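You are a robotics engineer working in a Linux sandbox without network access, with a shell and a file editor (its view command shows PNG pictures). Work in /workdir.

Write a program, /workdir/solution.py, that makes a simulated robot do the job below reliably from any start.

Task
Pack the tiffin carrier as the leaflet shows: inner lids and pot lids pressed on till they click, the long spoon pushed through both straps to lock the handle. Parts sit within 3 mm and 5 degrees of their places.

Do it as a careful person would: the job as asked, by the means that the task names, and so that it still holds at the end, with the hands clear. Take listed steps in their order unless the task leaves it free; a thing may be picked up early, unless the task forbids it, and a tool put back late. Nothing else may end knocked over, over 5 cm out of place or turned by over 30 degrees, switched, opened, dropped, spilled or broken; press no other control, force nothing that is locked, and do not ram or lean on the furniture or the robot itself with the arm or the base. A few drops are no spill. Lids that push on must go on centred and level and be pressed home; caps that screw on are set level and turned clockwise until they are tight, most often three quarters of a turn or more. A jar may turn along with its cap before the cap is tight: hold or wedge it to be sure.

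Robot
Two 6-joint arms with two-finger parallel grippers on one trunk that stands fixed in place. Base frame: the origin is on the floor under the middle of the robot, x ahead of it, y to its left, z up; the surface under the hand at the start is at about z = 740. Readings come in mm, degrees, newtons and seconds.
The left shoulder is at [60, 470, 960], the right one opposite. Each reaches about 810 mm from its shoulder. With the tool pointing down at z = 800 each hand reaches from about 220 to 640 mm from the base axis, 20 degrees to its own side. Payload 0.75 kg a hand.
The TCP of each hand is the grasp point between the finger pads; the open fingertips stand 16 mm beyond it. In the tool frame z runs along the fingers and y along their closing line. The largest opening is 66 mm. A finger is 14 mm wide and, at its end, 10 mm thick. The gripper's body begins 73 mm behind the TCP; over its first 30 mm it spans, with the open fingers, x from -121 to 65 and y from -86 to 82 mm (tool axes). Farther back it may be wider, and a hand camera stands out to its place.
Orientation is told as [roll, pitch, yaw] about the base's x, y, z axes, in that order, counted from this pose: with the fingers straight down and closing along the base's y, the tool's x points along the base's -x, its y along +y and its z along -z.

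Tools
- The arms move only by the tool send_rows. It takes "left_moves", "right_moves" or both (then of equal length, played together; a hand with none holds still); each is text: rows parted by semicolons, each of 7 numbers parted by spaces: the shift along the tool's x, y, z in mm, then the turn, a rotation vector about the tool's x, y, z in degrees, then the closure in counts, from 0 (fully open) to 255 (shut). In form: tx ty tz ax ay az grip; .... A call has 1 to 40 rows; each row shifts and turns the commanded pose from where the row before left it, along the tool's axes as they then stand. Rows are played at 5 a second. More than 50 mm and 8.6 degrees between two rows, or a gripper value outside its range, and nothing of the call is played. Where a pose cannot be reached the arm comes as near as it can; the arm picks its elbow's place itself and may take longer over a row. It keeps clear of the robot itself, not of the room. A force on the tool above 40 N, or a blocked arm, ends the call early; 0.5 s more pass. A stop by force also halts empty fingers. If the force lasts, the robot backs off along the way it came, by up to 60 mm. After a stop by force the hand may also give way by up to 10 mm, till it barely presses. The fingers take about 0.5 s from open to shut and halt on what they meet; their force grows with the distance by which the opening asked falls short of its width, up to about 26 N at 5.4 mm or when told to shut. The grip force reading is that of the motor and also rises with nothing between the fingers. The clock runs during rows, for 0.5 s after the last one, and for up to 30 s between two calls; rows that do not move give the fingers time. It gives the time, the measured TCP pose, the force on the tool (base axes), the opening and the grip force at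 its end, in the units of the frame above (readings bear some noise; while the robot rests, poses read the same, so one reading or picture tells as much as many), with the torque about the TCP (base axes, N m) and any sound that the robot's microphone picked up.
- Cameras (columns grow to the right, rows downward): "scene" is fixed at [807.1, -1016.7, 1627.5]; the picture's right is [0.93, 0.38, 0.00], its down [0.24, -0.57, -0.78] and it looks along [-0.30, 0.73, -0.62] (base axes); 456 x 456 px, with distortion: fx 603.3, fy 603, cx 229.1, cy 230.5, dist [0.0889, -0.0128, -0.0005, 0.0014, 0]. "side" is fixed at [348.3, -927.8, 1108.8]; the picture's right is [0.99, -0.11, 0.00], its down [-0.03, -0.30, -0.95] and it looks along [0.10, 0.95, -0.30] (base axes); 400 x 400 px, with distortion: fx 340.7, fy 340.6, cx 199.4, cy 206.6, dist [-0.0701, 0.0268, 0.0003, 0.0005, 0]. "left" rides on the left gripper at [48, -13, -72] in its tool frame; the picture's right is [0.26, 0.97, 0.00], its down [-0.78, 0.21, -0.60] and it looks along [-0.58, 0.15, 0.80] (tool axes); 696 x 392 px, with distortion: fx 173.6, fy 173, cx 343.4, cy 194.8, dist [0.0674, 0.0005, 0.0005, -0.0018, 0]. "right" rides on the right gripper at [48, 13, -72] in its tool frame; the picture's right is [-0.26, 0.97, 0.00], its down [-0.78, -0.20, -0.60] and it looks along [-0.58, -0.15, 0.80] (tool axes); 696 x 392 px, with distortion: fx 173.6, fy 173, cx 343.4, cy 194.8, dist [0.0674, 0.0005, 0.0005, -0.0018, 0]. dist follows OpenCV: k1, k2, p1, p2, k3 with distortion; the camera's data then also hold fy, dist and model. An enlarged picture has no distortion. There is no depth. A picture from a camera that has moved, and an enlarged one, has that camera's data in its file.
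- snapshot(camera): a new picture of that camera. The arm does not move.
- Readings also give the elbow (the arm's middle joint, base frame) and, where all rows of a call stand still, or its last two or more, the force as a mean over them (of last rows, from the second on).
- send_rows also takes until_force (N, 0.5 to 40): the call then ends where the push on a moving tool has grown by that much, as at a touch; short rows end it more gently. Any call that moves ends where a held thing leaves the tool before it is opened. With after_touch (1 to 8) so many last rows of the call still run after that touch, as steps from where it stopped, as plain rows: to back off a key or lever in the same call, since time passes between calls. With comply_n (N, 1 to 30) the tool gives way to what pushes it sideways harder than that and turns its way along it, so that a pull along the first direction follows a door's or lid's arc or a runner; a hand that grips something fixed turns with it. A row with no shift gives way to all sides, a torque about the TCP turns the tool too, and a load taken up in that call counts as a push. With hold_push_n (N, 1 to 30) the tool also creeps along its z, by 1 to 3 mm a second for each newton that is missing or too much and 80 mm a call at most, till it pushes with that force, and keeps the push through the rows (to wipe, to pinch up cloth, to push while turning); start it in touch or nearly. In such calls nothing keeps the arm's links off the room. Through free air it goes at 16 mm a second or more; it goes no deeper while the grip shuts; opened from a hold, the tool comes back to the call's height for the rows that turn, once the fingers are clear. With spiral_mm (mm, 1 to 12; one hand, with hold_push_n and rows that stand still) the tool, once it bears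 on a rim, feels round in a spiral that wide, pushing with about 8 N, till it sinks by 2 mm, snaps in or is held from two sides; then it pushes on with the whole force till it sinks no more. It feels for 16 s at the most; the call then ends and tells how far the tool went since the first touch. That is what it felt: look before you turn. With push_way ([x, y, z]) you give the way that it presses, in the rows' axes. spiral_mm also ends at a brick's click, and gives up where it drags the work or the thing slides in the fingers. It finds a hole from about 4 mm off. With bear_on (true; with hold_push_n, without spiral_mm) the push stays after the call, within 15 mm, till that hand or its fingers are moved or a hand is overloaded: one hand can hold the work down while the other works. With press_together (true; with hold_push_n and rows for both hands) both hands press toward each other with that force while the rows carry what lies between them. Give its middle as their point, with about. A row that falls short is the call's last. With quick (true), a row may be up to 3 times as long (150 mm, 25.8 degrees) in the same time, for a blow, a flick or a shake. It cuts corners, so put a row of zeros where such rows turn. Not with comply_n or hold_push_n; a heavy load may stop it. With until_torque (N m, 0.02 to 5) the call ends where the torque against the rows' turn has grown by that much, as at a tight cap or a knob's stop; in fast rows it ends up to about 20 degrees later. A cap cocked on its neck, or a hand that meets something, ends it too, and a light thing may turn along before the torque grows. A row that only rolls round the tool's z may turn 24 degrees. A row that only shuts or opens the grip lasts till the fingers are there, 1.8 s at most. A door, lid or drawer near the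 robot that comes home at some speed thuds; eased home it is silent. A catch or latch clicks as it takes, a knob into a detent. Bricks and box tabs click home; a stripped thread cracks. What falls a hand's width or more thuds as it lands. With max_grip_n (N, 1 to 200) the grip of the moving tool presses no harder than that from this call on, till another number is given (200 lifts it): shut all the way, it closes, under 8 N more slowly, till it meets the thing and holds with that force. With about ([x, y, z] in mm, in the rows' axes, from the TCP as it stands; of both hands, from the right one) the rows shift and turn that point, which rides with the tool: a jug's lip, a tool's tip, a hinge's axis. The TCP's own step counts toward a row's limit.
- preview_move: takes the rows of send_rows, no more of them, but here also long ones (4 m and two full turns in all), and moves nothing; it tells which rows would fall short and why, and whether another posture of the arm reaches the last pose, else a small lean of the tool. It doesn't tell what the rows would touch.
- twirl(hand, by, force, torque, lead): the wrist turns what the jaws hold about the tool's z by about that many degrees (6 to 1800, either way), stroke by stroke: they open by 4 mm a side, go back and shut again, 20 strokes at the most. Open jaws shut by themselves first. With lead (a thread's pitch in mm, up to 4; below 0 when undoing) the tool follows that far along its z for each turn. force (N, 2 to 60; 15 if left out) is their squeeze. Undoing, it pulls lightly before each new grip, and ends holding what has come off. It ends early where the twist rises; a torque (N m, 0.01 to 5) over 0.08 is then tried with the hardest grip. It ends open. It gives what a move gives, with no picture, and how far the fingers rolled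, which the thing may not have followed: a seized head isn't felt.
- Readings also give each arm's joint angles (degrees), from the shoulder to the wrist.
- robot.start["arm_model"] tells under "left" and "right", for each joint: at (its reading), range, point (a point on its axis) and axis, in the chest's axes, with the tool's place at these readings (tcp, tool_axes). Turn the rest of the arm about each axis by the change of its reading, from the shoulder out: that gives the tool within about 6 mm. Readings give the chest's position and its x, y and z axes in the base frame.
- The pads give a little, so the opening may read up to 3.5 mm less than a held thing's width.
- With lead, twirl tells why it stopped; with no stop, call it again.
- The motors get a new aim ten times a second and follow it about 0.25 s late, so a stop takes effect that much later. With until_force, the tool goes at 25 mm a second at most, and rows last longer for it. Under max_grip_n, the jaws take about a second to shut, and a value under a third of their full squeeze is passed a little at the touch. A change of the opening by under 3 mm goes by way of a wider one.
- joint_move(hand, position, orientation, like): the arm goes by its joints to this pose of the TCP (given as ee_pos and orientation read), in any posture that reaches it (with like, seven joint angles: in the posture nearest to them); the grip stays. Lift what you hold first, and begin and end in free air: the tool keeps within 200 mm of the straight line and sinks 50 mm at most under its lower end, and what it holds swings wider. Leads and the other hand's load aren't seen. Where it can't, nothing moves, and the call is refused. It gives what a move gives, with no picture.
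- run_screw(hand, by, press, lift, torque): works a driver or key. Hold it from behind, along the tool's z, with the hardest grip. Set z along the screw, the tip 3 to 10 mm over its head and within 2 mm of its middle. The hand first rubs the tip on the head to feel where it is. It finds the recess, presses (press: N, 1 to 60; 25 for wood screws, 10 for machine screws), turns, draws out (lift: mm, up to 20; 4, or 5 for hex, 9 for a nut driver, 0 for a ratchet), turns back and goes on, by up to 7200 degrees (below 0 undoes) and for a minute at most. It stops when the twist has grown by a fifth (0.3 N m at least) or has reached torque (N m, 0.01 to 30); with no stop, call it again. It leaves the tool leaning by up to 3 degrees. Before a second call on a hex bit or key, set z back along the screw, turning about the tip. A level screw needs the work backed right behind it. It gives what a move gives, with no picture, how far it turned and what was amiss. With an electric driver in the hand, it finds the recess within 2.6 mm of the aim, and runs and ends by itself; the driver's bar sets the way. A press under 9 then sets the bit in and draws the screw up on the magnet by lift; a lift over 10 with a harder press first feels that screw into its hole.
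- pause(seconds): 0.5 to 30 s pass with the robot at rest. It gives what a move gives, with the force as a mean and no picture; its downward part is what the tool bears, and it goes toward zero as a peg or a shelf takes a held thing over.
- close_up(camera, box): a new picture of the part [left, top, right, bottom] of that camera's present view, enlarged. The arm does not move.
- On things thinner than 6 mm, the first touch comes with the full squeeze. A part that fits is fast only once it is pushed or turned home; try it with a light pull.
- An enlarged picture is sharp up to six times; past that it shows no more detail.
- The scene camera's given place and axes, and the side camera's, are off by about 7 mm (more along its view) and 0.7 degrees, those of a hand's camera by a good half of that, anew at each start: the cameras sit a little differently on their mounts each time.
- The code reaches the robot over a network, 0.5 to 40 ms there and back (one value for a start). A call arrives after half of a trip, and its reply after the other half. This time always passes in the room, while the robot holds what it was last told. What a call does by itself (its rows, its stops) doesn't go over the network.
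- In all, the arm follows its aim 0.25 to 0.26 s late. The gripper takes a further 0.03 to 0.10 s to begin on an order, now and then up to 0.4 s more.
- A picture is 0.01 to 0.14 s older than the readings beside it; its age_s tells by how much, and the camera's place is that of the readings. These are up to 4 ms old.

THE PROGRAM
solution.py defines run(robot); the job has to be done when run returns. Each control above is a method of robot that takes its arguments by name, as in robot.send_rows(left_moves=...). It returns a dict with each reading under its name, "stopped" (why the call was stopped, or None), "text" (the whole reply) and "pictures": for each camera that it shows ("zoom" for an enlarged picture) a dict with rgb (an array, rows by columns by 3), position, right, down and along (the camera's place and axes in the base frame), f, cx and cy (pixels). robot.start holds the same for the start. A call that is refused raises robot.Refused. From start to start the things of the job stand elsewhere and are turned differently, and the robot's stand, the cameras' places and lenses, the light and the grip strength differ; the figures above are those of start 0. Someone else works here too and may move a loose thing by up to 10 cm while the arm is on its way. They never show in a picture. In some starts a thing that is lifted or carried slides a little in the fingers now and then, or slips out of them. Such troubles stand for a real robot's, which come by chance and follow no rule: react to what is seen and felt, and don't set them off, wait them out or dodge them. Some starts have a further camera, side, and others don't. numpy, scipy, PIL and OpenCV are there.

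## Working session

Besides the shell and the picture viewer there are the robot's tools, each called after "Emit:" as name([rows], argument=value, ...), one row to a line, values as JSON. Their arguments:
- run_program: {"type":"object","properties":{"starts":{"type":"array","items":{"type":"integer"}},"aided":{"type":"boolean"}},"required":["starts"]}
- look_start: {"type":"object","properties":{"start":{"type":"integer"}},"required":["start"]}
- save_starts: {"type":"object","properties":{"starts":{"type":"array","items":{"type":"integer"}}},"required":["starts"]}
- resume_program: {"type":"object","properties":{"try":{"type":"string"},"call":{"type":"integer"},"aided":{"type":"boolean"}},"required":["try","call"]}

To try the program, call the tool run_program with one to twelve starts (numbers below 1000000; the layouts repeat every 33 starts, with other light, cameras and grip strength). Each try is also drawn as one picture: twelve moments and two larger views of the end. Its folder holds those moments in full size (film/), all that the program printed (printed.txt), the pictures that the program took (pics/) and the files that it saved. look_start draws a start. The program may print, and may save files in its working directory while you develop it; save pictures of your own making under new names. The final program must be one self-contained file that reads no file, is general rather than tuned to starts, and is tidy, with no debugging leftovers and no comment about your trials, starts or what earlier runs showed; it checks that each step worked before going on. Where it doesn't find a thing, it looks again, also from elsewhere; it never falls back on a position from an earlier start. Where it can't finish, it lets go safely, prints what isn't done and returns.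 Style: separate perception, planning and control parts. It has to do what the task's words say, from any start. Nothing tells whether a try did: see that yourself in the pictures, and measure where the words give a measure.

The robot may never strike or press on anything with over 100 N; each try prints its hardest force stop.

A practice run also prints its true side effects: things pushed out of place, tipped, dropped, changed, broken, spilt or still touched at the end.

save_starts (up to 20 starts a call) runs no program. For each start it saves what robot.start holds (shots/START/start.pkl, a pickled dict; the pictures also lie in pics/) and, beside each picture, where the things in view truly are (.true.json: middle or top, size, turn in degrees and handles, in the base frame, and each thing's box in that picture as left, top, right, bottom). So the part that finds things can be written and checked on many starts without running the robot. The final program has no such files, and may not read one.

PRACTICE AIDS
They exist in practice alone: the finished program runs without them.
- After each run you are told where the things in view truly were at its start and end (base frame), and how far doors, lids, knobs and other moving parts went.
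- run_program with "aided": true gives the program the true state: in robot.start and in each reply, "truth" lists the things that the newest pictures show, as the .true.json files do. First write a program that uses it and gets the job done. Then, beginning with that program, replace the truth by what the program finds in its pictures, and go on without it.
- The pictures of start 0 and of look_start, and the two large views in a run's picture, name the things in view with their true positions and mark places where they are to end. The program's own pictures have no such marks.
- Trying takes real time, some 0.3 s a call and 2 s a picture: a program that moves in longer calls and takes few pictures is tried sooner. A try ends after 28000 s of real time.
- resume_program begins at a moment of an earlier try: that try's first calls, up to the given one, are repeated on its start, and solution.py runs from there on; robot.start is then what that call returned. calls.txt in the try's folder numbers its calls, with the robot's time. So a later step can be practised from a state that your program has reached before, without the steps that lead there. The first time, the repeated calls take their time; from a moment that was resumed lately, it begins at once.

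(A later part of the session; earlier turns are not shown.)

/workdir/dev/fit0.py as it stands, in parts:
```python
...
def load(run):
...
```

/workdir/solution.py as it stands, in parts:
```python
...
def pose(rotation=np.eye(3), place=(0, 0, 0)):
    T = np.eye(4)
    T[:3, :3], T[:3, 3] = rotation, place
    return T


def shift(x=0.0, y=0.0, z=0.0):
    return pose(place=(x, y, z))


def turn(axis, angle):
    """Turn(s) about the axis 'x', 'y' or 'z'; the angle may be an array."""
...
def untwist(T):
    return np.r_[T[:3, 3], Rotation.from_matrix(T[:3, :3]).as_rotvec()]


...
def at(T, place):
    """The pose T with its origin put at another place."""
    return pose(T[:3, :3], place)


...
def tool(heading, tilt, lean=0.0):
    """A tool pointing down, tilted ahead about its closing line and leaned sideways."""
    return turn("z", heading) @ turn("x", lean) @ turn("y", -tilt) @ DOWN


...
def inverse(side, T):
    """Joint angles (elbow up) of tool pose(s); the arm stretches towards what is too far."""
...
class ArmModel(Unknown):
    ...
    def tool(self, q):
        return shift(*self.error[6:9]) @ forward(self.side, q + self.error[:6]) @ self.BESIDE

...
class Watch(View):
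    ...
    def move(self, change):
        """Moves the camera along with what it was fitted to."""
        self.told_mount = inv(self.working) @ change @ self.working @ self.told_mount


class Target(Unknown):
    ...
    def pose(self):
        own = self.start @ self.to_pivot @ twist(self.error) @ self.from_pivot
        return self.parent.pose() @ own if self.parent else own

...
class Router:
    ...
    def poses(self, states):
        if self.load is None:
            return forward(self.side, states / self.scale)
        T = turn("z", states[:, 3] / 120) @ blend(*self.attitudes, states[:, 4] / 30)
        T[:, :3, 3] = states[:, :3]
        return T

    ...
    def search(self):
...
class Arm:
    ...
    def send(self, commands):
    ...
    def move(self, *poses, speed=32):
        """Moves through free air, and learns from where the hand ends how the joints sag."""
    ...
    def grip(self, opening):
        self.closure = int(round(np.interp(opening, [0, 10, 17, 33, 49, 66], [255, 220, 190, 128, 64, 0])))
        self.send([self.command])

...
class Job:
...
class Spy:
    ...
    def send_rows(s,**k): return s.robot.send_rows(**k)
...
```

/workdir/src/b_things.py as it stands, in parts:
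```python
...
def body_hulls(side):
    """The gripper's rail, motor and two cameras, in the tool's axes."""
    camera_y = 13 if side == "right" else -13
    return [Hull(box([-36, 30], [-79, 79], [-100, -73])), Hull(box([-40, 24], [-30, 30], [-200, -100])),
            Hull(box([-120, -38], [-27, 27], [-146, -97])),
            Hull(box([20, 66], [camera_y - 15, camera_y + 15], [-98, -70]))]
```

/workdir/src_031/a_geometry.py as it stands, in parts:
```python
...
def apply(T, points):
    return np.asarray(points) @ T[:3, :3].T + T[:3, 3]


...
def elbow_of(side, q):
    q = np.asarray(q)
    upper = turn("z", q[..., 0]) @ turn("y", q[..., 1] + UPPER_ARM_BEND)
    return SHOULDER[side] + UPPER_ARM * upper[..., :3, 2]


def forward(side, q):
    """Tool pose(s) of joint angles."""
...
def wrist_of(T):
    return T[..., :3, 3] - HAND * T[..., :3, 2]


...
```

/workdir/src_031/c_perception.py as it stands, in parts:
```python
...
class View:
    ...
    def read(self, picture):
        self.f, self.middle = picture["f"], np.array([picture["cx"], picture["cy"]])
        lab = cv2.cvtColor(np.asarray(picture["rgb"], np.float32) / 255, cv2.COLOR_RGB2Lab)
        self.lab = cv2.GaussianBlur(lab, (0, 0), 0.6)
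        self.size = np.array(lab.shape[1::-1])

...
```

```bash
cd /workdir; grep -n "pick inner lid" runs/033_start113/log.txt; awk '/pick inner lid/{c++} c>=2' runs/033_start113/log.txt | cut -c1-260 | head -40; echo; awk '/pick spoon/{c++} c>=1' runs/033_start68/log.txt | cut -c1-230
```

```text
30:[122 198] == pick inner lid left rating 21 tilt 41 heading -10>1 
53:[207 292] == pick inner lid left rating 21 tilt 30 heading -140>-178 
70:[263 389] == pick inner lid left rating 21 tilt 40 heading 50>1 
74:[302 484] == pick inner lid left rating 19 tilt 30 heading -130>-179 
78:[341 578] == pick inner lid left rating 19 tilt 40 heading 50>1 
82:[380 674] == pick inner lid left rating 19 tilt 30 heading 30>1 
86:[419 770] == pick inner lid left rating 16 tilt 30 heading -130>-179 
90:[458 864] == pick inner lid left rating 16 tilt 40 heading 50>1 
94:[497 958] == pick inner lid left rating 16 tilt 30 heading 30>1 
98:[536 1050] == pick inner lid left rating 23 tilt 0 heading -20>-30 
102:[575 1145] == pick inner lid left rating 23 tilt 15 heading 20>-0 
117:[641 1282] == pick inner lid left rating 23 tilt 8 heading -20>-30 
[207 292] == pick inner lid left rating 21 tilt 30 heading -140>-178 
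[215 308]      lag 52 (-60.9 15.7 129.8 43.3 48.6 47.0) (4.8 7.4 1.8 6.9 -8.0 -4.7)
[216 308]      lag 87 (-60.9 15.7 129.8 43.3 48.6 47.0) (8.4 12.5 2.7 12.4 -13.9 -8.7)
[217 309]      lag 128 (-60.9 15.7 129.8 43.3 48.6 46.9) (12.5 18.6 3.6 18.9 -20.7 -13.4)
[218 310]      lag 172 (-60.8 15.7 129.8 43.4 48.5 46.9) (16.9 25.3 4.6 26.2 -27.9 -18.6)
[219 310]      lag 220 (-60.9 15.7 129.9 43.3 48.5 46.9) (21.7 32.7 5.5 34.2 -35.8 -24.5)
[219 310]      glide (-19.2 -15.9 42.7)
[220 311]    grasp: seen-survey (-0.8 -1.5 -0.1) tool err (0.1 -0.2 -48.2) width 0.0 53/100 101/100
[220 311]    MISHAP the inner lid is not in the fingers 
[224 321]      lag 280 (3.7 -45.2 115.9 -4.1 66.9 24.2) (28.4 39.1 9.9 -18.5 -22.2 36.5)
[225 322]      lag 281 (3.7 -45.3 115.8 -4.2 66.9 24.2) (28.4 39.1 9.9 -18.4 -22.2 36.5)
[226 325]      lag 292 (20.2 -39.7 123.9 -55.1 66.4 77.7) (17.2 47.4 1.4 -5.8 -5.2 32.4)
[226 325]    MISHAP a move was refused (row 5 steps farther than a row can; nothing moved) 
[231 336]      lag 293 (16.0 -10.3 109.7 -18.6 71.0 87.3) (15.3 46.5 -10.8 1.5 -11.7 14.3)
[233 338]      lag 329 (-22.9 27.1 65.1 18.1 79.8 40.7) (18.3 31.8 0.1 -9.8 -17.3 13.9)
[263 389] survey missing [] board (457.4 -25.3) l(0.7 -0.2 -0.0 -1.9 0.1 1.2)(-3.6 -1.3 -0.4) r(-0.7 -0.1 0.2 2.3 -0.7 -2.6)(0.3 2.1 5.3)
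[263 389]     rasam tier(411.5 -25.3 853.3) dal tier(411.8 -25.9 804.3) rice tier(411.7 -26.3 755.3) dal tier's inner lid(410.8 -25.1 834.4) frame(412.5 -26.3 751.3) empty tier(400.0 -186.4 751.6) carrier lid(567.6 -23.5 752.2) inner lid(318.4 289.4 752.2) pot
[263 389] == pick inner lid left rating 21 tilt 40 heading 50>1 
[264 419]    MISHAP a move was refused (row 22 steps farther than a row can; nothing moved) 1522/79
[302 484] survey missing [] board (457.4 -25.3) l(0.7 -0.2 -0.0 -1.9 0.1 1.2)(-3.6 -1.3 -0.4) r(-0.7 -0.1 0.2 2.3 -0.7 -2.6)(0.3 2.1 5.3)
[302 484]     rasam tier(411.4 -25.4 853.5) dal tier(411.7 -25.9 804.5) rice tier(411.6 -26.3 755.5) dal tier's inner lid(410.7 -25.2 834.6) frame(412.4 -26.3 751.5) empty tier(399.9 -186.5 751.8) carrier lid(567.5 -23.2 752.1) inner lid(318.5 289.5 752.4) pot
[302 484] == pick inner lid left rating 19 tilt 30 heading -130>-179 
[303 513]    MISHAP a move was refused (row 5 steps farther than a row can; nothing moved) 1500/79
[341 578] survey missing [] board (457.4 -25.3) l(0.7 -0.2 -0.0 -1.9 0.1 1.2)(-3.6 -1.3 -0.4) r(-0.7 -0.1 0.2 2.3 -0.7 -2.6)(0.3 2.1 5.3)
[341 578]     rasam tier(411.4 -25.6 853.6) dal tier(411.7 -26.2 804.6) rice tier(411.7 -26.6 755.6) dal tier's inner lid(410.7 -25.4 834.6) frame(412.4 -26.6 751.6) empty tier(400.0 -186.5 751.5) carrier lid(567.6 -23.2 751.9) inner lid(318.5 289.7 752.4) pot
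[341 578] == pick inner lid left rating 19 tilt 40 heading 50>1 
[342 608]    MISHAP a move was refused (row 21 steps farther than a row can; nothing moved) 1509/77
[380 674] survey missing [] board (457.4 -25.3) l(0.7 -0.2 -0.0 -1.9 0.1 1.2)(-3.6 -1.3 -0.4) r(-0.7 -0.1 0.2 2.3 -0.7 -2.6)(0.3 2.1 5.3)
[380 674]     rasam tier(411.5 -25.5 853.5) dal tier(411.8 -26.0 804.5) rice tier(411.7 -26.4 755.5) dal tier's inner lid(410.8 -25.3 834.6) frame(412.5 -26.4 751.5) empty tier(399.9 -186.6 751.7) carrier lid(567.5 -23.4 752.2) inner lid(318.5 289.5 752.3) pot
[380 674] == pick inner lid left rating 19 tilt 30 heading 30>1 
[381 705]    MISHAP a move was refused (row 18 steps farther than a row can; nothing moved) 1513/80
[419 770] survey missing [] board (457.4 -25.3) l(0.7 -0.2 -0.0 -1.9 0.1 1.2)(-3.6 -1.3 -0.4) r(-0.7 -0.1 0.2 2.3 -0.7 -2.6)(0.3 2.1 5.3)
[419 770]     rasam tier(411.5 -25.7 853.4) dal tier(411.8 -26.4 804.4) rice tier(411.7 -26.9 755.4) dal tier's inner lid(410.8 -25.5 834.5) frame(412.5 -26.9 751.4) empty tier(400.1 -186.5 751.4) carrier lid(567.5 -23.2 752.1) inner lid(318.4 289.5 752.4) pot
[419 770] == pick inner lid left rating 16 tilt 30 heading -130>-179 
[420 799]    MISHAP a move was refused (row 6 steps farther than a row can; nothing moved) 1476/77
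[458 864] survey missing [] board (457.4 -25.3) l(0.7 -0.2 -0.0 -1.9 0.1 1.2)(-3.6 -1.3 -0.4) r(-0.7 -0.1 0.2 2.3 -0.7 -2.6)(0.3 2.1 5.3)
[458 864]     rasam tier(411.4 -25.6 853.6) dal tier(411.7 -26.0 804.6) rice tier(411.6 -26.4 755.6) dal tier's inner lid(410.7 -25.3 834.7) frame(412.4 -26.4 751.6) empty tier(400.1 -186.6 751.7) carrier lid(567.6 -23.3 752.0) inner lid(318.3 289.4 752.5) pot
[458 864] == pick inner lid left rating 16 tilt 40 heading 50>1 
[459 893]    MISHAP a move was refused (row 22 steps farther than a row can; nothing moved) 1514/78
[497 958] survey missing [] board (457.4 -25.3) l(0.7 -0.2 -0.0 -1.9 0.1 1.2)(-3.6 -1.3 -0.4) r(-0.7 -0.1 0.2 2.3 -0.7 -2.6)(0.3 2.1 5.3)

[845 1030] == pick spoon right rating 26 tilt 40 heading 85>90 
[857 1052]      glide (-0.2 0.3 0.4)
[858 1053]    grasp: seen-survey (-0.5 -0.3 -0.8) tool err (-1.0 0.5 0.5) width 27.9 136/92 270/92
[861 1056]    lifted hand(-0.1 -1.2 0.1)(0.1 0.3 0.2) lean 10.9/11 w 27.9 125/84
[861 1056]      route 43 high 19
[866 1062]    align* (-6.2 -171.2 3.4) ERR(-1.2 -3.2 2.4) hand(2.3 0.1 0.0)(0.9 -0.8 0.1) lean 1.1/1 fr (460.7 -31.0 751.0) 0.9 -90.2 W5 W4 597/68 492/75 =497/77
[868 1068]      glide (0.4 0.0 -0.5)
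[872 1068]    align* (-0.1 -154.3 -1.4) ERR(-1.1 -2.3 2.6) hand(-0.4 0.1 -0.7)(-0.4 -0.3 -0.0) lean 0.9/0 fr (460.3 -31.2 751.2) 0.7 -90.0 W4 W4 601/67 467/82 =476/81
[879 1076]      glide (0.5 -0.1 0.3)
[882 1076]      carrier went 0.0
[884 1078]      glide (0.5 0.6 -0.2)
[887 1078]      carrier went 0.0
[888 1080]      glide (0.4 0.5 -0.3)
[891 1080]      carrier went 0.0
[893 1082]      glide (0.4 0.4 -0.1)
[896 1082]      carrier went 0.0
[898 1087]    FORCED DROP of spoon at (459.5 -88.6 982.6) from seat (1.8 -36.6 -4.7)
[898 1087]    MISHAP dropped on purpose 
[937 1153] survey missing [] board (504.7 -28.8) l(0.5 -0.6 0.8 -1.4 1.4 -1.9)(-5.3 4.0 6.1) r(0.7 0.6 -1.1 -3.1 1.1 2.7)(-3.6 -3.2 -5.6)
[937 1153]     rasam tier(457.9 -27.5 851.8) dal tier(458.3 -28.3 802.9) rice tier(459.6 -29.4 753.8) empty tier(458.2 -26.8 900.8) carrier lid(459.2 -27.3 949.8) rasam tier's inner lid(456.0 -24.5 880.8)^3 dal tier's inner lid(45
[937 1153] == pick spoon right rating 30 tilt 43 heading 99>90 again
[945 1187]    inspect False stack -1,-1 0,-1 0,0 -2,-1 | (74.5 3.3 -23.6) 35.7 TRUE(74.0 3.5 -24.0) tilt 36 frame (460.0 -27.0) -90.0 2752/67 348/71 W4 W3 514/71 406/73 =393/80
[950 1196]      glide (1.6 0.4 0.7)
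[951 1197]    grasp: seen-survey (-3.0 -4.6 2.5) tool err (-0.1 -1.9 0.3) width 28.1 
[955 1210]      glide (-0.4 -0.7 -1.0)
[959 1210]    align* (1.3 -36.7 -1.6) ERR(0.8 -1.7 0.4) hand(0.0 -0.0 -0.0)(-0.0 -0.0 -0.0) lean 1.0/1 fr (458.6 -28.0 751.4) 0.7 -91.3 W4 W3 655/65 FAIL374/47 =FAIL388/56
[966 1218]      glide (0.5 -0.2 0.3)
[969 1218]      carrier went 0.0
[971 1220]      glide (0.1 0.0 0.0)
[974 1220]      carrier went 0.0
[975 1222]      glide (0.2 0.2 0.2)
[978 1222]      carrier went 0.0
[980 1224]      glide (0.9 0.6 -0.2)
[987 1227]    inspect True stack -1,-1 0,-1 0,0 -2,-1 | (0.5 0.9 0.7) 11.1 TRUE(-3.0 0.1 -3.0) tilt 11 frame (460.0 -27.0) -90.0 W4 W1 689/73 360/64 =361/65
[987 1227] == pick spoon right rating 32 tilt 15 heading 89>90 again
[995 1237]    inspect True stack -1,-1 -0,-1 0,0 -2,-1 | (-0.5 0.4 -2.0) 10.2 TRUE(-3.0 -0.0 -3.0) tilt 11 frame (460.0 -27.0) -90.0 465/80 W5 W4 701/69 381/77 =353/82
[998 1246] end cpu 313
```

```bash
cd /workdir; ls runs/033_start113 | head; sed -n 208,228p runs/033_start113/calls.txt | cut -c1-420; grep -l " lag " runs/0[23]*/log.txt | head -20; grep -h " lag " runs/03*/log.txt | awk '{print $4}' | sort -n | uniq -c | head -20
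```

```text
calls.txt
events.pkl
film
film.png
log.txt
pics
printed.txt
solution.py
208 299.7 s send_rows
209 300.6 s send_rows
210 305.2 s send_rows
211 305.2 s close_up
212 305.3 s close_up
213 306.7 s send_rows
214 306.8 s close_up
215 307.6 s send_rows
216 308.3 s send_rows
217 309.0 s send_rows
218 309.8 s send_rows
219 310.5 s send_rows
220 311.4 s send_rows
221 312.2 s send_rows
222 313.1 s send_rows
223 315.8 s send_rows
224 320.8 s send_rows
225 321.7 s send_rows
226 324.7 s send_rows
227 326.9 s send_rows
228 328.2 s send_rows
runs/022_start0/log.txt
runs/022_start18/log.txt
runs/022_start3/log.txt
runs/022_start4/log.txt
runs/023_start0/log.txt
runs/023_start10/log.txt
runs/023_start16/log.txt
runs/023_start18/log.txt
runs/023_start3/log.txt
runs/023_start4/log.txt
runs/025_start0/log.txt
runs/025_start10/log.txt
runs/025_start16/log.txt
runs/025_start4/log.txt
runs/026_start11/log.txt
runs/026_start12/log.txt
runs/026_start19/log.txt
runs/026_start2/log.txt
runs/026_start22/log.txt
runs/026_start23/log.txt
      3 20
      3 21
      3 22
      5 23
      7 24
     13 25
     11 26
      8 27
      7 28
      8 29
      8 30
      9 31
      3 32
      3 33
      5 34
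      2 35
      5 36
      1 37
      1 38
      3 39
```

```bash
cd /workdir; cat > /tmp/t9.py <<'E'
exec(open('/workdir/dev/rep.py').read())
q=rad([-60.9,15.7,129.8,43.3,48.6,47.0]); T=forward('left',q); print(T, wrist_of(T), elbow_of('left',q))
for h in body_hulls('left'): print(apply(T,h.corners))
E
OMP_NUM_THREADS=1 python3 /tmp/t9.py; grep -H " lag " runs/03*/log.txt | awk '$4>42' | grep -v start113 | cut -c1-170 | head -20; ls runs/033_start113/film; python3 - <<'E'
import pickle
s=pickle.load(open('/workdir/shots/0/start.pkl','rb')); print([k for k in s]); print(s.get('text','')[:600])
E
```

```text
[[  0.7   0.6   0.4 292.8]
 [  0.5  -0.8   0.3 263.3]
 [  0.5   0.   -0.9 814.5]
 [  0.    0.    0.    1. ]] [210.2 200.1 985.3] [ 127.6  348.6 1232.6]
[[178.3 274.1 880.2]
 [189.5 282.7 857.2]
 [276.9 150.6 882.2]
 [288.  159.1 859.1]
 [222.2 309.6 914.5]
 [233.3 318.1 891.5]
 [320.7 186.1 916.5]
 [331.8 194.6 893.4]]
[[164.9 202.1 964.2]
 [206.2 233.7 878.8]
 [202.4 155.2 964.9]
 [243.6 186.8 879.5]
 [207.4 236.5 997.4]
 [248.7 268.1 912. ]
 [244.9 189.6 998.2]
 [286.1 221.2 912.8]]
[[136.  173.8 876.5]
 [156.2 189.3 834.6]
 [169.7 131.6 877.2]
 [189.9 147.  835.3]
 [190.4 217.9 919.1]
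 [210.7 233.3 877.3]
 [224.1 175.7 919.8]
 [244.3 191.1 877.9]]
[[248.1 265.  908.3]
 [259.7 273.8 884.3]
 [266.8 241.5 908.6]
 [278.4 250.4 884.7]
 [278.7 289.7 932.2]
 [290.2 298.6 908.3]
 [297.4 266.3 932.5]
 [308.9 275.1 908.6]]
runs/030_start61/log.txt:[275 385]      lag 44 (-59.3 57.2 48.3 -2.2 43.9 -2.9) (-0.1 -2.9 -1.1 -1.1 0.0 0.4)
runs/030_start61/log.txt:[690 962]      lag 45 (-68.0 63.3 38.1 5.6 44.9 11.0) (-0.1 -2.4 -2.2 -1.1 0.9 0.1)
runs/030_start61/log.txt:[691 964]      lag 47 (-68.0 61.1 36.6 4.7 48.3 12.0) (0.1 -2.7 -1.8 -0.9 0.4 -0.2)
00_0s.png
01_44s.png
02_95s.png
03_141s.png
04_207s.png
05_292s.png
06_364s.png
07_543s.png
08_799s.png
09_1046s.png
10_1176s.png
11_1342s.png
['stopped', 'text', 't', 'left_ee_pos', 'left_orientation', 'left_force', 'left_ft_torque', 'left_grip_width', 'left_grip_force', 'left_joint angles', 'left_elbow', 'right_ee_pos', 'right_orientation', 'right_force', 'right_ft_torque', 'right_grip_width', 'right_grip_force', 'right_joint angles', 'right_elbow', 'chest position', 'chest axes', 'pictures', 'arm_model']
t: 0.0
left_ee_pos: [332.5, 118.8, 998.1]
left_orientation: [0.8, 0.5, -0.1]
left_force: [-0.4, 0.0, 0.5]
left_ft_torque: [-0.02, 0.0, 0.0]
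left_grip_width: 65.8
left_grip_force: 0.1
left_joint angles: [52.2, 18.0, 0.0, 77.5, 0.0, 85.4, 52.0]
left_elbow: [151.6, 353.3, 1227.6]
right_ee_pos: [351.4, -224.9, 1035.9]
right_orientation: [-0.4, 0.7, 0.3]
right_force: [-0.1, 1.0, 0.4]
right_ft_torque: [0.02, 0.0, 0.0]
right_grip_width: 66.1
right_grip_force: 0.0
right_joint angles: [40.0, 4.7, 0.0, 88.8, 0.1, 87.3, 39.6]
right_elbow: [122.2, -414.9, 1254.4]
chest position: [0.0, -0.0, 960.0]
chest a
```

```bash
cd /workdir; cat dev/show.py | head -30; grep -rn "short\b" dev/*.py runs/0[01]*/printed.txt 2>/dev/null | cut -c1-300 | head
```

```text
# show.py run n[:k:view] ... : replay the k-th follow at call n and draw that view; 'n' alone draws the all-round fit at call n
exec(open('/workdir/dev/rep.py').read())
r=Run(sys.argv[1]); ims=[]
for a in sys.argv[2:]:
    if ':' not in a:
        e=[e for m,e in r.round if m==int(a)][0]; views=r.views(e['views']); t=table_of(e); th=t.things[e['thing']]
        s=all_round(t,views[:2],views[2:],th,e['spread'],e['pivot'],e['step']); print(a,th.name,s.seen,'%.2f'%s.agreement,(inv(t.frame.pose)@th.pose)[:3,3]); ims+=drawn(views,t,lambda x:x.packed or x is th)[1:]; continue
    n,k,vi=(list(map(int,a.split(':')))+[-1])[:3]; e=[e for m,e in r.follow if m==n][k]
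    views,parts,others=r.case(e); t=follow(views,parts,e['start'],e['spread'],others,e['pivot']); m=shown(views,t,others)
    print(a,[k for k,_ in e['parts']],t.seen,'%.2f'%t.agreement,t.error[:3],deg(t.error[3:]),'doubt',t.doubt[:3],deg(t.doubt[3:])); ims.append(draw(views[vi],m))
sheet(ims,3 if ":" not in a else 2,scale=.8 if ":" not in a else 1)
runs/004_start0/printed.txt:50:right hand would fall short: row 2 (row 2: joint 2 at its end (1 is at the shoulder); short by 221.0 mm and 0.0 degrees; no clear posture reaches the last pose from here) 0.24570178985595703
```

```bash
cd /workdir; cat src/[a-g]_*.py > solution.py; cat >> solution.py <<'E'

def run(robot):
    np.set_printoptions(precision=1,suppress=True,linewidth=200)
    j=Job(robot); arm=j.arms['left']; link=j.link
    P=forward('left',rad([-60.9,15.7,129.8,43.3,48.6,47.0]))
    arm.move(at(arm.pose,[*arm.pose[:2,3],1075]),shift(0,0,200)@P,shift(z=60)@P); arm.grip(36)
    def row(A,B):
        s=untwist(inv(A)@B); return " ".join(f"{v:.3f}" for v in (*s[:3],*deg(s[3:])))+" 120"
    # margins by preview: go down from above at several x, for several attitudes
    for name,Q in (('P',P),('P15',at(tool(rad(40),rad(15))@turn('z',np.pi),P[:3,3])),('P0',at(tool(0,0)@turn('z',np.pi),P[:3,3])),('N0',at(tool(0,0),[200,263,814]))):
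        for dx in (-40,-20,0,10,20,30,40):
            G=shift(dx,0,0)@Q; A=forward('left',arm.command); poses=[A,shift(z=90)@G]+[shift(z=z)@G for z in np.arange(85,-70,-5)]
            t=robot.preview_move(left_moves=';'.join(row(a,b) for a,b in zip(poses[:-1],poses[1:])))['text']
            import re
            m=re.search(r'row[s]? (\d+)',t); k=int(m.group(1)) if m else None
            c=np.concatenate([apply(poses[k or -1],h.corners) for h in body_hulls('left')]); 
            d=np.hypot(np.maximum(c[:,0]-150,0),np.maximum(c[:,2]-833,0)); print(name,dx,k,c[d.argmin()],'|',t[:260])
    for z in (20,5,-5,-15,-25,-35):
        A=forward('left',arm.command); arm.send([inverse('left',shift(z=z)@P)]); print(z,link.readings['left_ee_pos'],link.readings['stopped'],link.readings['text'][:420].replace('\n',' / '))
    print([k for k in link.readings])
    for k in range(3):
        r=robot.send_rows(left_moves='0 0 -10 0 0 0 120'); print('back',r['left_ee_pos'],r['text'][:200].replace('\n',' / '))
E
```

```text
(no output)
```

Emit:
run_program(starts=[113], aided=true)

```text
start 113: the program ran to its end; ended at 17 s after 39 calls; force stops 0; side effects: none; picture: runs/034_start113/film.png
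truly, at the start (base frame, mm): carrier frame middle [411.0, -26.0, 875.0], turned -89.0 degrees; rice tier middle [559.0, -194.0, 777.0], turned 101.0 degrees; dal tier middle [639.0, 150.0, 775.0], turned 88.0 degrees; rasam tier middle [532.0, 320.0, 777.0], turned 148.0 degrees; empty tier middle [399.0, -186.0, 777.0], turned -89.0 degrees; spice powder pot middle [516.0, -299.0, 762.0], turned -89.0 degrees; cashew pot middle [585.0, -432.0, 762.0], turned 134.0 degrees; carrier lid middle [566.0, -23.0, 764.0], turned -89.0 degrees; carrier handle middle [310.0, -273.0, 777.0], turned 91.0 degrees; long spoon middle [309.0, -20.0, 768.0], turned -89.0 degrees; inner lid middle [430.0, 124.0, 758.0], turned 176.0 degrees; inner lid middle [318.0, 289.0, 758.0], turned 68.0 degrees; pot lid middle [493.0, -405.0, 760.0], turned 66.0 degrees; pot lid middle [426.0, -301.0, 760.0], turned -89.0 degrees; spoon rest middle [308.0, -3.0, 760.0], turned -89.0 degrees; blue board middle [456.0, -25.0, 745.0], turned -89.0 degrees
truly, at the end (base frame, mm): carrier frame middle [411.0, -26.0, 875.0], turned -89.0 degrees; rice tier middle [559.0, -194.0, 777.0], turned 101.0 degrees; dal tier middle [639.0, 150.0, 775.0], turned 88.0 degrees; rasam tier middle [532.0, 320.0, 777.0], turned 148.0 degrees; empty tier middle [399.0, -186.0, 777.0], turned -89.0 degrees; spice powder pot middle [516.0, -299.0, 762.0], turned -89.0 degrees; cashew pot middle [585.0, -432.0, 762.0], turned 134.0 degrees; carrier lid middle [566.0, -23.0, 764.0], turned -89.0 degrees; carrier handle middle [310.0, -273.0, 777.0], turned 91.0 degrees; long spoon middle [309.0, -20.0, 768.0], turned -89.0 degrees; inner lid middle [430.0, 124.0, 758.0], turned 176.0 degrees; inner lid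 middle [318.0, 289.0, 758.0], turned 68.0 degrees; pot lid middle [493.0, -405.0, 760.0], turned 66.0 degrees; pot lid middle [426.0, -301.0, 760.0], turned -89.0 degrees; spoon rest middle [308.0, -3.0, 760.0], turned -89.0 degrees; orange t-shirt middle [389.0, 562.0, 778.0]
.7] / left_force: [0.0, -0.3, 1.9] / left_ft_torque: [0.09, 0.03, 0.07] / left_grip_width: 35.6 / left_grip_force: 0.1 / left_joint angles: [60.9, 16.0, 0.0, 129.3, -43.7, 48.1, -46.6] / left_elbow: [127.9, 350.8, 1232.3] / left hand out of reach, approached as far as the arm can: row 1 (row 1: the arm would meet the robot's body; short by 10.0 mm and 0.0
-25 [294.4, 259.1, 814.5] None t: 13.6 / left_ee_pos: [294.4, 259.1, 814.5] / left_orientation: [1.7, 31.1, -140.8] / left_force: [-0.6, -0.2, 1.2] / left_ft_torque: [0.06, 0.01, 0.04] / left_grip_width: 35.6 / left_grip_force: 0.1 / left_joint angles: [60.9, 16.0, 0.0, 129.4, -43.7, 48.1, -46.6] / left_elbow: [127.9, 350.8, 1232.3] / left hand out of reach, approached as far as the arm can: row 1 (row 1: the arm would meet the robot's body; short by 10.0 mm and 0.
-35 [294.4, 259.2, 814.4] None t: 14.3 / left_ee_pos: [294.4, 259.2, 814.4] / left_orientation: [1.7, 31.1, -140.8] / left_force: [0.1, -1.4, 1.3] / left_ft_torque: [0.1, 0.0, 0.05] / left_grip_width: 35.6 / left_grip_force: 0.2 / left_joint angles: [60.9, 16.0, 0.0, 129.4, -43.7, 48.0, -46.6] / left_elbow: [127.9, 350.8, 1232.3] / left hand out of reach, approached as far as the arm can: row 1 (row 1: the arm would meet the robot's body; short by 10.0 mm and 0.0 d
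['stopped', 'text', 't', 'left_ee_pos', 'left_orientation', 'left_force', 'left_ft_torque', 'left_grip_width', 'left_grip_force', 'left_joint angles', 'left_elbow', 'left hand out of reach, approached as far as the arm can', 'right_ee_pos', 'right_orientation', 'right_force', 'right_ft_torque', 'right_grip_width', 'right_grip_force', 'right_joint angles', 'right_elbow', "left joints allow a turn about the tool's z of", 'chest position', 'chest axes', 'truth', 'pictures']
back [290.3, 259.5, 816.6] t: 15.5 / left_ee_pos: [290.3, 259.5, 816.6] / left_orientation: [1.2, 31.0, -140.9] / left_force: [1.8, -1.4, -3.1] / left_ft_torque: [-0.06, 0.0, -0.05] / left_grip_width: 34.9 / left_grip_force: 0.0 / left_joint
back [284.2, 258.0, 824.3] t: 16.2 / left_ee_pos: [284.2, 258.0, 824.3] / left_orientation: [0.9, 31.1, -141.1] / left_force: [0.4, -0.3, -1.7] / left_ft_torque: [-0.06, 0.0, -0.08] / left_grip_width: 34.9 / left_grip_force: 0.1 / left_joint
back [279.6, 256.4, 832.0] t: 16.9 / left_ee_pos: [279.6, 256.4, 832.0] / left_orientation: [0.5, 31.2, -141.2] / left_force: [0.0, 0.5, -2.3] / left_ft_torque: [-0.08, -0.01, -0.07] / left_grip_width: 34.9 / left_grip_force: 0.0 / left_join
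```

```bash
cd /workdir; head -28 runs/034_start113/printed.txt | sed 's/(row [0-9]*: /(/; s/left hand would fall short: //' | cut -c1-190; sed -n 29,32p runs/034_start113/printed.txt | sed 's/left_force.*left_elbow//' | cut -c1-300
```

```text
P -40 21 [116.2 189.3 824.6] | row 21, 22, 23, 24, 25, 26, 27, 28, 29, 30, 31, 32 (the arm would meet the robot's body; short by 8.0 mm and 0.0 degrees; no clear posture reaches the last pos
P -20 21 [136.2 189.3 824.6] | row 21, 22, 23, 24, 25, 26, 27, 28, 29, 30, 31, 32 (the arm would meet the robot's body; short by 5.0 mm and 0.0 degrees; no clear posture reaches the last pos
P 0 21 [156.2 189.3 824.6] | row 21, 22, 23, 24, 25, 26, 27, 28, 29, 30, 31, 32 (the arm would meet the robot's body; short by 5.0 mm and 0.0 degrees; no clear posture reaches the last pose 
P 10 22 [166.2 189.3 819.6] | row 22, 23, 24, 25, 26, 27, 28, 29, 30, 31, 32 (the arm would meet the robot's body; short by 4.0 mm and 0.0 degrees; no clear posture reaches the last pose fro
P 20 None [156.  173.8 811.5] | every row is in reach
P 30 None [166.  173.8 811.5] | every row is in reach
P 40 None [176.  173.8 811.5] | every row is in reach
P15 -40 28 [127.4 193.4 832.1] | row 28, 29, 30, 31, 32 (the arm would meet the robot's body; short by 3.0 mm and 0.0 degrees; no clear posture reaches the last pose from here; it does with 
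P15 -20 29 [147.4 193.4 827.1] | row 29, 30, 31, 32 (the arm would meet the robot's body; short by 7.0 mm and 0.0 degrees; no clear posture reaches the last pose from here; it does with the 
P15 0 32 [167.4 193.4 812.1] | row 32 (the arm would meet the robot's body; short by 6.0 mm and 0.0 degrees; no clear posture reaches the last pose from here; it does with the tool turned by
P15 10 None [177.4 193.4 812.1] | every row is in reach
P15 20 None [187.4 193.4 812.1] | every row is in reach
P15 30 None [187.7 185.2 859.5] | every row is in reach
P15 40 None [197.7 185.2 859.5] | every row is in reach
P0 -40 None [132.8 290.3 846.5] | every row is in reach
P0 -20 None [152.8 290.3 846.5] | every row is in reach
P0 0 None [172.8 290.3 846.5] | every row is in reach
P0 10 None [182.8 290.3 846.5] | every row is in reach
P0 20 None [192.8 290.3 846.5] | every row is in reach
P0 30 None [202.8 290.3 846.5] | every row is in reach
P0 40 None [212.8 290.3 846.5] | every row is in reach
N0 -40 13 [140. 235. 914.] | row 13, 14, 15, 16, 17, 18, 19, 20, 21, 22, 23, 24, 25, 26, 27, 28, 29, 30, 31, 32 (the arm would meet the robot's body; short by 6.0 mm and 0.0 degrees; no clea
N0 -20 13 [114. 235. 914.] | row 13, 14, 15, 16, 17, 18, 19, 20, 21, 22, 23, 24, 25, 26, 27, 28, 29, 30, 31, 32 (the arm would meet the robot's body; short by 4.0 mm and 0.0 degrees; no clea
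N0 0 25 [134. 235. 854.] | row 25, 26, 27, 28, 29, 30, 31, 32 (the arm would meet the robot's body; short by 3.0 mm and 0.0 degrees; no clear posture reaches the last pose from here; it does
N0 10 30 [144. 235. 829.] | row 30, 31, 32 (the arm would meet the robot's body; short by 3.0 mm and 0.0 degrees; no clear posture reaches the last pose from here; it does with the tool turn
N0 20 30 [154. 235. 829.] | row 30, 31, 32 (the arm would meet the robot's body; short by 3.0 mm and 0.0 degrees; no clear posture reaches the last pose from here; it does with the tool turn
N0 30 31 [164. 235. 824.] | row 31, 32 (the arm would meet the robot's body; short by 7.0 mm and 0.0 degrees; no clear posture reaches the last pose from here; it does with the tool turned b
N0 40 None [174. 235. 819.] | every row is in reach
20 [294.2, 258.8, 840.3] None t: 10.7 / left_ee_pos: [294.2, 258.8, 840.3] / left_orientation: [1.7, 31.0, -140.7] / : [119.2, 364.6, 1242.8] / right_ee_pos: [339.5, -243.6, 1099.6] / right_orientation: [-0.6, 0.6, 0.1] / right_force: [0.2, 0.1, 0.2] / right_ft_torque: [-0.02, -0.01, 
5 [294.4, 259.3, 825.4] None t: 11.4 / left_ee_pos: [294.4, 259.3, 825.4] / left_orientation: [1.8, 31.1, -140.8] / : [121.3, 356.9, 1235.9] / right_ee_pos: [339.5, -243.6, 1099.6] / right_orientation: [-0.6, 0.6, 0.1] / right_force: [-0.2, 0.6, 0.0] / right_ft_torque: [-0.02, -0.0
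-5 [294.5, 258.9, 814.9] None t: 12.1 / left_ee_pos: [294.5, 258.9, 814.9] / left_orientation: [1.8, 31.1, -140.7] / : [127.9, 350.8, 1232.3] / right_ee_pos: [339.5, -243.6, 1099.6] / right_orientation: [-0.6, 0.6, 0.1] / right_force: [0.2, 0.5, 0.8] / right_ft_torque: [-0.04, 0.0,
-15 [294.5, 259.0, 814.6] None t: 12.8 / left_ee_pos: [294.5, 259.0, 814.6] / left_orientation: [1.7, 31.1, -140.7] / : [127.9, 350.8, 1232.3] / left hand out of reach, approached as far as the arm can: row 1 (row 1: the arm would meet the robot's body; short by 10.0 mm and 0.0
```

```bash
cd /workdir; for r in runs/033_*; do echo $r; awk '/pick spoon/{c++} c>=1' $r/log.txt | grep "inspect\|MISHAP\|FORCED\|SET BACK" | sed 's/stack.*| //' | cut -c1-175; done
```

```text
runs/033_start103
[875 1183]    inspect False (-3.4 1.4 -3.5) 1.4 TRUE(-1.0 1.3 -3.0) tilt 3 frame (465.0 121.0) -90.0 W3 W3 646/73 267/77 =242/76
[883 1195]    inspect False (-1.2 2.2 -0.1) 3.3 TRUE(-1.0 1.2 -3.0) tilt 3 frame (465.0 121.0) -90.0 431/82 W3 W3 613/82 289/73 =290/75
[898 1210]    inspect False (-3.9 0.2 -4.1) 8.3 TRUE(-1.0 0.1 -3.0) tilt 11 frame (465.0 121.0) -90.0 W3 W3 654/84 191/75 =170/73
[906 1222]    inspect False (-1.6 1.8 0.1) 10.7 TRUE(-1.0 0.1 -3.0) tilt 11 frame (465.0 121.0) -90.0 421/83 W3 W3 476/75 297/71 =290/71
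[921 1236]    inspect True (-0.0 -1.1 -3.4) 10.9 TRUE(1.0 -0.8 -3.0) tilt 11 frame (465.0 121.0) -90.0 W2 W3 626/78 205/72 =175/72
[929 1248]    inspect False (1.5 0.3 0.5) 12.2 TRUE(1.0 -0.7 -3.0) tilt 11 frame (465.0 121.0) -90.0 428/82 W4 W4 623/80 298/73 =301/72
[944 1264]    inspect False (-2.4 -0.7 -1.6) 11.0 TRUE(-1.0 -0.8 -3.0) tilt 11 frame (465.0 121.0) -90.0 W2 W2 623/68 308/74 =308/74
[952 1276]    inspect True (-0.6 0.1 0.4) 12.0 TRUE(-1.0 -0.8 -3.0) tilt 11 frame (465.0 121.0) -90.0 451/81 W3 W3 633/79 300/72 =300/75
runs/033_start110
[922 1297]    FORCED DROP of spoon at (414.0 10.2 983.0) from seat (1.0 -36.3 -5.1)
[922 1297]    MISHAP dropped on purpose 
[969 1386]    inspect False (68.4 -2.1 -20.9) 35.3 TRUE(75.0 -1.1 -25.0) tilt 34 frame (414.0 71.0) -90.0 2676/66 350/72 WFAIL2 W2 FAIL615/59 283/73 =280/74
[1057 1447]    inspect False (6.1 0.2 0.4) 10.9 TRUE(5.0 -0.5 -3.0) tilt 11 frame (414.0 70.0) -90.0 W3 W1 683/76 314/76 =313/74
[1065 1457]    inspect False (5.8 -0.0 0.6) 12.0 TRUE(5.0 -0.6 -3.0) tilt 11 frame (414.0 70.0) -90.0 444/79 W2 W3 687/75 279/69 =281/70
[1080 1470]    inspect True (-0.2 1.0 0.8) 10.9 TRUE(-1.0 0.3 -3.0) tilt 11 frame (414.0 70.0) -90.0 W3 W2 726/75 310/71 =317/72
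[1088 1479]    inspect True (-0.5 -0.7 1.9) 11.9 TRUE(-1.0 0.3 -3.0) tilt 11 frame (414.0 70.0) -90.0 429/81 W3 W3 704/78 296/75 =294/76
runs/033_start113
runs/033_start120
[973 1167]    FORCED DROP of spoon at (409.4 -173.6 995.7) from seat (0.7 -116.9 5.7)
[973 1167]    MISHAP dropped on purpose 
[1051 1348]    MISHAP the spoon is not where it was 2890/66 6077/66 FAIL138/47 FAIL276/38
[1133 1534]    MISHAP the spoon is not in the fingers 
[1217 1729]    MISHAP the spoon is not in the fingers 
[1295 1916]    MISHAP the spoon is not where it was 2881/64 6059/66 FAIL138/50 FAIL276/36
[1377 2103]    MISHAP the spoon is not in the fingers 
[1453 2288]    MISHAP the spoon is not where it was 2864/64 6017/65 FAIL138/41
[1529 2468]    MISHAP the spoon is not where it was 2899/64 6064/64 FAIL124/48 FAIL252/45
[1571 2573]    MISHAP the spoon is not where it was 2886/63 FAIL116/50 FAIL225/47
runs/033_start125
[1020 1366]    FORCED DROP of spoon at (311.0 20.7 810.0) from seat (-103.2 17.1 -175.8)
[1020 1366]    MISHAP dropped on purpose 
[1137 1510]    MISHAP stopped in row 3 (right hand): the held thing left the tool; the commanded pose is now the measured one  q (18.8 11.0 98.1 45.7 68.3 -84.8) first (18.2 1
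[1187 1606]    MISHAP the spoon is not in the fingers 
[1237 1705]    MISHAP the spoon is not in the fingers 
[1288 1804]    MISHAP stopped in row 3 (right hand): the held thing left the tool; the commanded pose is now the measured one  q (26.2 37.8 92.0 22.0 47.6 -95.1) first (26.0 3
[1338 1904]    MISHAP the spoon is not in the fingers 
[1388 2002]    MISHAP the spoon is not in the fingers 
[1438 2101]    MISHAP the spoon is not in the fingers 
runs/033_start130
[937 1213]    FORCED DROP of spoon at (424.1 -97.6 981.8) from seat (3.9 -47.5 -4.5)
[937 1213]    MISHAP dropped on purpose 
[984 1303]    inspect False (76.8 2.5 -26.4) 34.5 TRUE(76.1 3.6 -26.0) tilt 35 frame (415.0 -28.0) -88.0 2703/60 403/78 W2 W4 605/69 354/78 =350/83
[1026 1339]    inspect True (-0.7 2.0 -2.2) 9.5 TRUE(0.0 1.5 -3.0) tilt 11 frame (415.0 -28.0) -88.0 W2 W3 661/72 292/65 =294/72
[1034 1350]    inspect True (-0.3 0.4 -2.0) 11.8 TRUE(0.1 1.2 -3.0) tilt 11 frame (415.0 -28.0) -88.0 487/76 W2 W3 690/76 307/76 =327/80
runs/033_start133
[871 1180]    FORCED DROP of spoon at (470.4 18.6 980.6) from seat (3.5 -88.2 -5.6)
[871 1180]    MISHAP dropped on purpose 
[978 1419]    MISHAP the spoon was not found 3510/62 7135/62 5411/63
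[1080 1675]    MISHAP the spoon was not found 3499/63 7169/62 5430/62
[1182 1932]    MISHAP the spoon was not found 3495/61 7161/62 5424/63
runs/033_start141
[985 1373]    MISHAP the spoon doesn't go through the strap 
[1098 1537]    FORCED DROP of spoon at (478.8 -17.4 982.0) from seat (5.5 -64.1 -5.3)
[1098 1537]    MISHAP dropped on purpose 
[1145 1625]    inspect False (78.4 0.3 -24.9) 34.9 TRUE(80.2 1.8 -29.0) tilt 36 frame (468.0 71.0) -87.0 3512/70 456/77 WFAIL3 W3 556/74 292/65 =292/71
[1212 1674]    inspect False (2.1 -0.1 -1.5) 11.0 TRUE(2.1 0.6 -3.0) tilt 11 frame (469.0 71.0) -86.0 W3 W3 652/73 311/78 =276/76
[1220 1684]    inspect True (1.1 0.7 1.4) 11.8 TRUE(2.1 0.5 -3.0) tilt 11 frame (469.0 71.0) -86.0 404/81 W2 W6 594/69 298/71 =311/72
[1229 1696]    inspect False (1.3 0.7 1.3) 11.0 TRUE(2.1 0.6 -3.0) tilt 11 frame (469.0 71.0) -86.0 387/82 W2 W4 590/74 300/71 =307/72
[1244 1709]    inspect False (1.9 -0.2 -1.6) 11.1 TRUE(2.0 -0.4 -3.0) tilt 11 frame (469.0 71.0) -86.0 W3 W3 595/75 288/77 =267/75
[1252 1720]    inspect True (1.2 -0.9 1.9) 11.7 TRUE(2.0 -0.5 -3.0) tilt 11 frame (469.0 71.0) -86.0 431/74 W2 W7 594/78 353/69 =367/66
runs/033_start5
[956 1377]    FORCED DROP of spoon at (361.5 65.1 816.2) from seat (-103.5 21.1 -170.6)
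[956 1377]    MISHAP dropped on purpose 
[1100 1548]    inspect False (0.4 3.3 -0.7) 10.4 TRUE(-1.0 1.1 -3.0) tilt 11 frame (465.0 71.0) -90.0 W2 WFAIL3 614/72 261/74 =266/74
[1108 1557]    inspect True (0.9 0.3 1.6) 12.4 TRUE(-1.0 1.2 -3.0) tilt 11 frame (465.0 71.0) -90.0 428/72 W1 WFAIL2 541/82 242/78 =249/76
[1117 1569]    inspect True (-1.0 1.8 0.2) 11.8 TRUE(-1.0 1.2 -3.0) tilt 11 frame (465.0 71.0) -90.0 386/83 W2 W6 533/79 223/80 =212/80
runs/033_start68
[898 1087]    FORCED DROP of spoon at (459.5 -88.6 982.6) from seat (1.8 -36.6 -4.7)
[898 1087]    MISHAP dropped on purpose 
[945 1187]    inspect False (74.5 3.3 -23.6) 35.7 TRUE(74.0 3.5 -24.0) tilt 36 frame (460.0 -27.0) -90.0 2752/67 348/71 W4 W3 514/71 406/73 =393/80
[987 1227]    inspect True (0.5 0.9 0.7) 11.1 TRUE(-3.0 0.1 -3.0) tilt 11 frame (460.0 -27.0) -90.0 W4 W1 689/73 360/64 =361/65
[995 1237]    inspect True (-0.5 0.4 -2.0) 10.2 TRUE(-3.0 -0.0 -3.0) tilt 11 frame (460.0 -27.0) -90.0 465/80 W5 W4 701/69 381/77 =353/82
runs/033_start9
[972 1302]    inspect False (-3.7 -1.5 -2.4) 6.3 TRUE(-2.0 0.2 -3.0) tilt 11 frame (465.0 70.0) -90.0 W3 WFAIL4 513/65 241/60 =246/66
[980 1311]    inspect False (-2.1 -0.8 2.6) 11.8 TRUE(-2.0 0.0 -3.0) tilt 11 frame (465.0 70.0) -90.0 437/71 W7 WFAIL4 586/78 262/64 =268/66
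[995 1325]    inspect False (1.6 0.6 0.2) 0.1 TRUE(-0.0 -2.2 -3.0) tilt 46 frame (466.0 69.0) -89.0 W2 WFAIL5 681/72 FAIL278/56 =FAIL274/56
[1003 1335]    inspect True (1.1 0.5 0.2) 0.1 TRUE(-0.0 -2.3 -3.0) tilt 46 frame (466.0 69.0) -89.0 389/77 W2 W2 554/76 FAIL200/50 =FAIL219/52
[1012 1346]    inspect True (0.8 0.4 0.2) 0.0 TRUE(-0.0 -2.2 -3.0) tilt 46 frame (466.0 69.0) -89.0 393/78 W2 W1 549/79 FAIL265/54 =FAIL256/50
runs/033_start97
[900 1071]    MISHAP the spoon doesn't go through the strap 
[997 1228]    FORCED DROP of spoon at (440.8 -146.5 983.9) from seat (13.2 -97.9 -4.7)
[997 1228]    MISHAP dropped on purpose 
[1119 1364]    inspect False (-1.2 3.6 -2.1) 10.3 TRUE(-0.7 1.2 -3.0) tilt 11 frame (423.0 -27.0) -82.0 W1 W5 666/78 281/69 =281/70
[1127 1375]    inspect True (-0.9 1.5 -0.7) 10.6 TRUE(-0.7 1.1 -3.0) tilt 11 frame (423.0 -27.0) -82.0 422/80 W2 W5 649/78 363/75 =370/75
[1136 1387]    inspect True (-0.6 1.4 -0.8) 10.6 TRUE(-0.7 1.1 -3.0) tilt 11 frame (423.0 -27.0) -82.0 461/81 W1 W5 626/81 363/76 =376/75
```

```bash
cd /workdir; awk '/FORCED/{c++} c>=1' runs/033_start125/log.txt | sed 's/^\(\[[0-9 ]*\]\)     rice.*handle([^)]*)/\1/; s/^\(\[[0-9 ]*\]\)     [a-z]* tier.*handle([^)]*)/\1/' | grep -v "survey missing \[\]" | cut -c1-190 | head -42; echo; awk '/pick spoon/{c++} c>=2' runs/033_start9/log.txt | sed 's/stack.*| //'| cut -c1-200; cat /tmp/e1.py
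```

```text
[1020 1366]    FORCED DROP of spoon at (311.0 20.7 810.0) from seat (-103.2 17.1 -175.8)
[1020 1366]    MISHAP dropped on purpose 
[1058 1430] rest(314.9 47.4 749.4) spoon(323.0 21.2 769.4)^8
[1058 1430] == pick spoon right rating 24 tilt 37 heading 71>90 
[1068 1463]      glide (1.7 1.3 0.4)
[1069 1464]    grasp: seen-survey (-1.0 4.2 -0.8) tool err (-2.6 -1.2 0.9) width 27.3 2575/63 FAIL136/57 270/62
[1072 1467]    lifted hand(0.6 0.7 -2.9)(0.3 -2.6 -0.2) lean 11.7/12 w 27.3 119/86
[1072 1467]      route 43 high 18
[1077 1473]    align* (-6.3 -174.8 8.8) ERR(-3.6 2.2 2.8) hand(1.3 -4.3 2.1)(2.0 1.5 0.8) lean 2.7/2 fr (417.6 22.2 750.4) 0.7 -90.8 W2 W4 366/68 432/68 =394/72
[1079 1478]      glide (0.2 0.1 -1.0)
[1083 1478]    align* (-1.5 -157.3 -2.0) ERR(-4.8 0.7 3.0) hand(1.2 0.8 -0.2)(3.5 -0.8 -0.9) lean 4.4/3 fr (419.4 22.6 751.1) 0.8 -90.8 W4 W3 370/71 438/66 =435/72
[1090 1484]      glide (0.5 0.2 -0.6)
[1093 1484]      carrier went 0.0
[1095 1486]      glide (3.6 -5.0 -1.8)
[1098 1486]      carrier went 0.0
[1100 1489]      glide (-0.2 -0.8 -0.5)
[1104 1489]    align* (-2.5 -155.8 1.4) ERR(-3.6 2.2 4.4) hand(-0.3 -2.1 1.0)(1.9 1.3 1.9) lean 2.8/6 fr (417.5 21.8 750.5) 0.7 -90.1 W2 W5 353/67 397/73 =333/76
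[1111 1496]      glide (2.5 -2.4 1.1)
[1114 1496]      carrier went 1.0
[1116 1498]      glide (0.4 -1.0 -0.8)
[1119 1498]      carrier went 10.5
[1121 1501]      glide (-0.8 -0.5 0.6)
[1125 1501]    align* (-4.3 -156.4 0.1) ERR(-4.4 3.6 5.1) hand(-0.2 0.2 -1.8)(1.3 0.4 0.0) lean 1.8/11 fr (418.0 22.6 749.5) 0.3 -90.2 W4 W5 338/63 390/69 =392/73
[1132 1507]      glide (0.3 -0.6 -0.7)
[1135 1507]      carrier went 0.0
[1137 1510]    !! stopped in row 3 (right hand): the held thing left the tool; the commanded pose is now the measured one thud
[1137 1510]    MISHAP stopped in row 3 (right hand): the held thing left the tool; the commanded pose is now the measured one  q (18.8 11.0 98.1 45.7 68.3 -84.8) first (18.2 11.0 97.9 45.9 6
[1176 1574] rest(315.4 47.8 748.9) spoon(446.5 -138.4 752.9)^3
[1176 1574] == pick spoon right rating 17 tilt 9 heading 101>90 
[1186 1604]      glide (0.7 0.6 0.2)
[1187 1606]    grasp: seen-survey (-2.2 0.9 -0.4) tool err (-2.7 -2.2 -16.7) width 0.0 2405/66 131/95 264/95
[1187 1606]    MISHAP the spoon is not in the fingers 
[1226 1672] rest(315.6 47.2 749.1) spoon(441.8 -138.9 752.4)
[1226 1672] == pick spoon right rating 16 tilt 2 heading 101>90 
[1236 1704]      glide (0.8 0.8 0.9)
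[1237 1705]    grasp: seen-survey (-1.8 1.6 -0.8) tool err (-1.8 -4.4 -16.9) width 0.3 2440/68 131/99 263/96
[1237 1705]    MISHAP the spoon is not in the fingers 
[1276 1771] rest(315.5 47.5 749.6) spoon(443.6 -136.7 753.1)
[1276 1771] == pick spoon right rating 17 tilt 16 heading 106>90 
[1286 1802]      glide (-1.0 0.7 -0.1)
[1287 1803]    grasp: seen-survey (-1.2 1.3 -2.3) tool err (-6.0 -1.9 -12.6) width 24.7 2464/66 133/95 267/85
[1288 1804]    !! stopped in row 3 (right hand): the held thing left the tool; the commanded pose is now the measured one None

[972 1302] == pick spoon right rating 28 tilt 30 heading 92>89 again
[980 1311]    inspect False (-2.1 -0.8 2.6) 11.8 TRUE(-2.0 0.0 -3.0) tilt 11 frame (465.0 70.0) -90.0 437/71 W7 WFAIL4 586/78 262/64 =268/66
[985 1318]      glide (1.0 1.5 1.0)
[986 1319]    grasp: seen-survey (-0.0 -2.9 -0.1) tool err (-3.9 -0.9 1.1) width 5.9 
[988 1321]      glide (0.7 -1.5 0.9)
[995 1325]    inspect False (1.6 0.6 0.2) 0.1 TRUE(-0.0 -2.2 -3.0) tilt 46 frame (466.0 69.0) -89.0 W2 WFAIL5 681/72 FAIL278/56 =FAIL274/56
[995 1325] == pick spoon right rating 27 tilt 40 heading 90>90 again
[1003 1335]    inspect True (1.1 0.5 0.2) 0.1 TRUE(-0.0 -2.3 -3.0) tilt 46 frame (466.0 69.0) -89.0 389/77 W2 W2 554/76 FAIL200/50 =FAIL219/52
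[1003 1335] == pick spoon right rating 29 tilt 40 heading 90>91 again
[1012 1346]    inspect True (0.8 0.4 0.2) 0.0 TRUE(-0.0 -2.2 -3.0) tilt 46 frame (466.0 69.0) -89.0 393/78 W2 W1 549/79 FAIL265/54 =FAIL256/50
[1015 1356] end cpu 392
import pickle,sys
for s,name in eval(sys.argv[1]):
    ev=pickle.load(open('/workdir/runs/%s/events.pkl'%s,'rb')); last={}
    for k,n,e in ev:
        if k=='pic':
            for t in e['truth'] or []:
                if t['name']==name: last[(tuple(t['centre']),t.get('tilt'))]=(n,t.get('foot_top_z'))
    print(s,name,sorted([(v[0],k,v[1]) for k,v in last.items()])[-3:])
```

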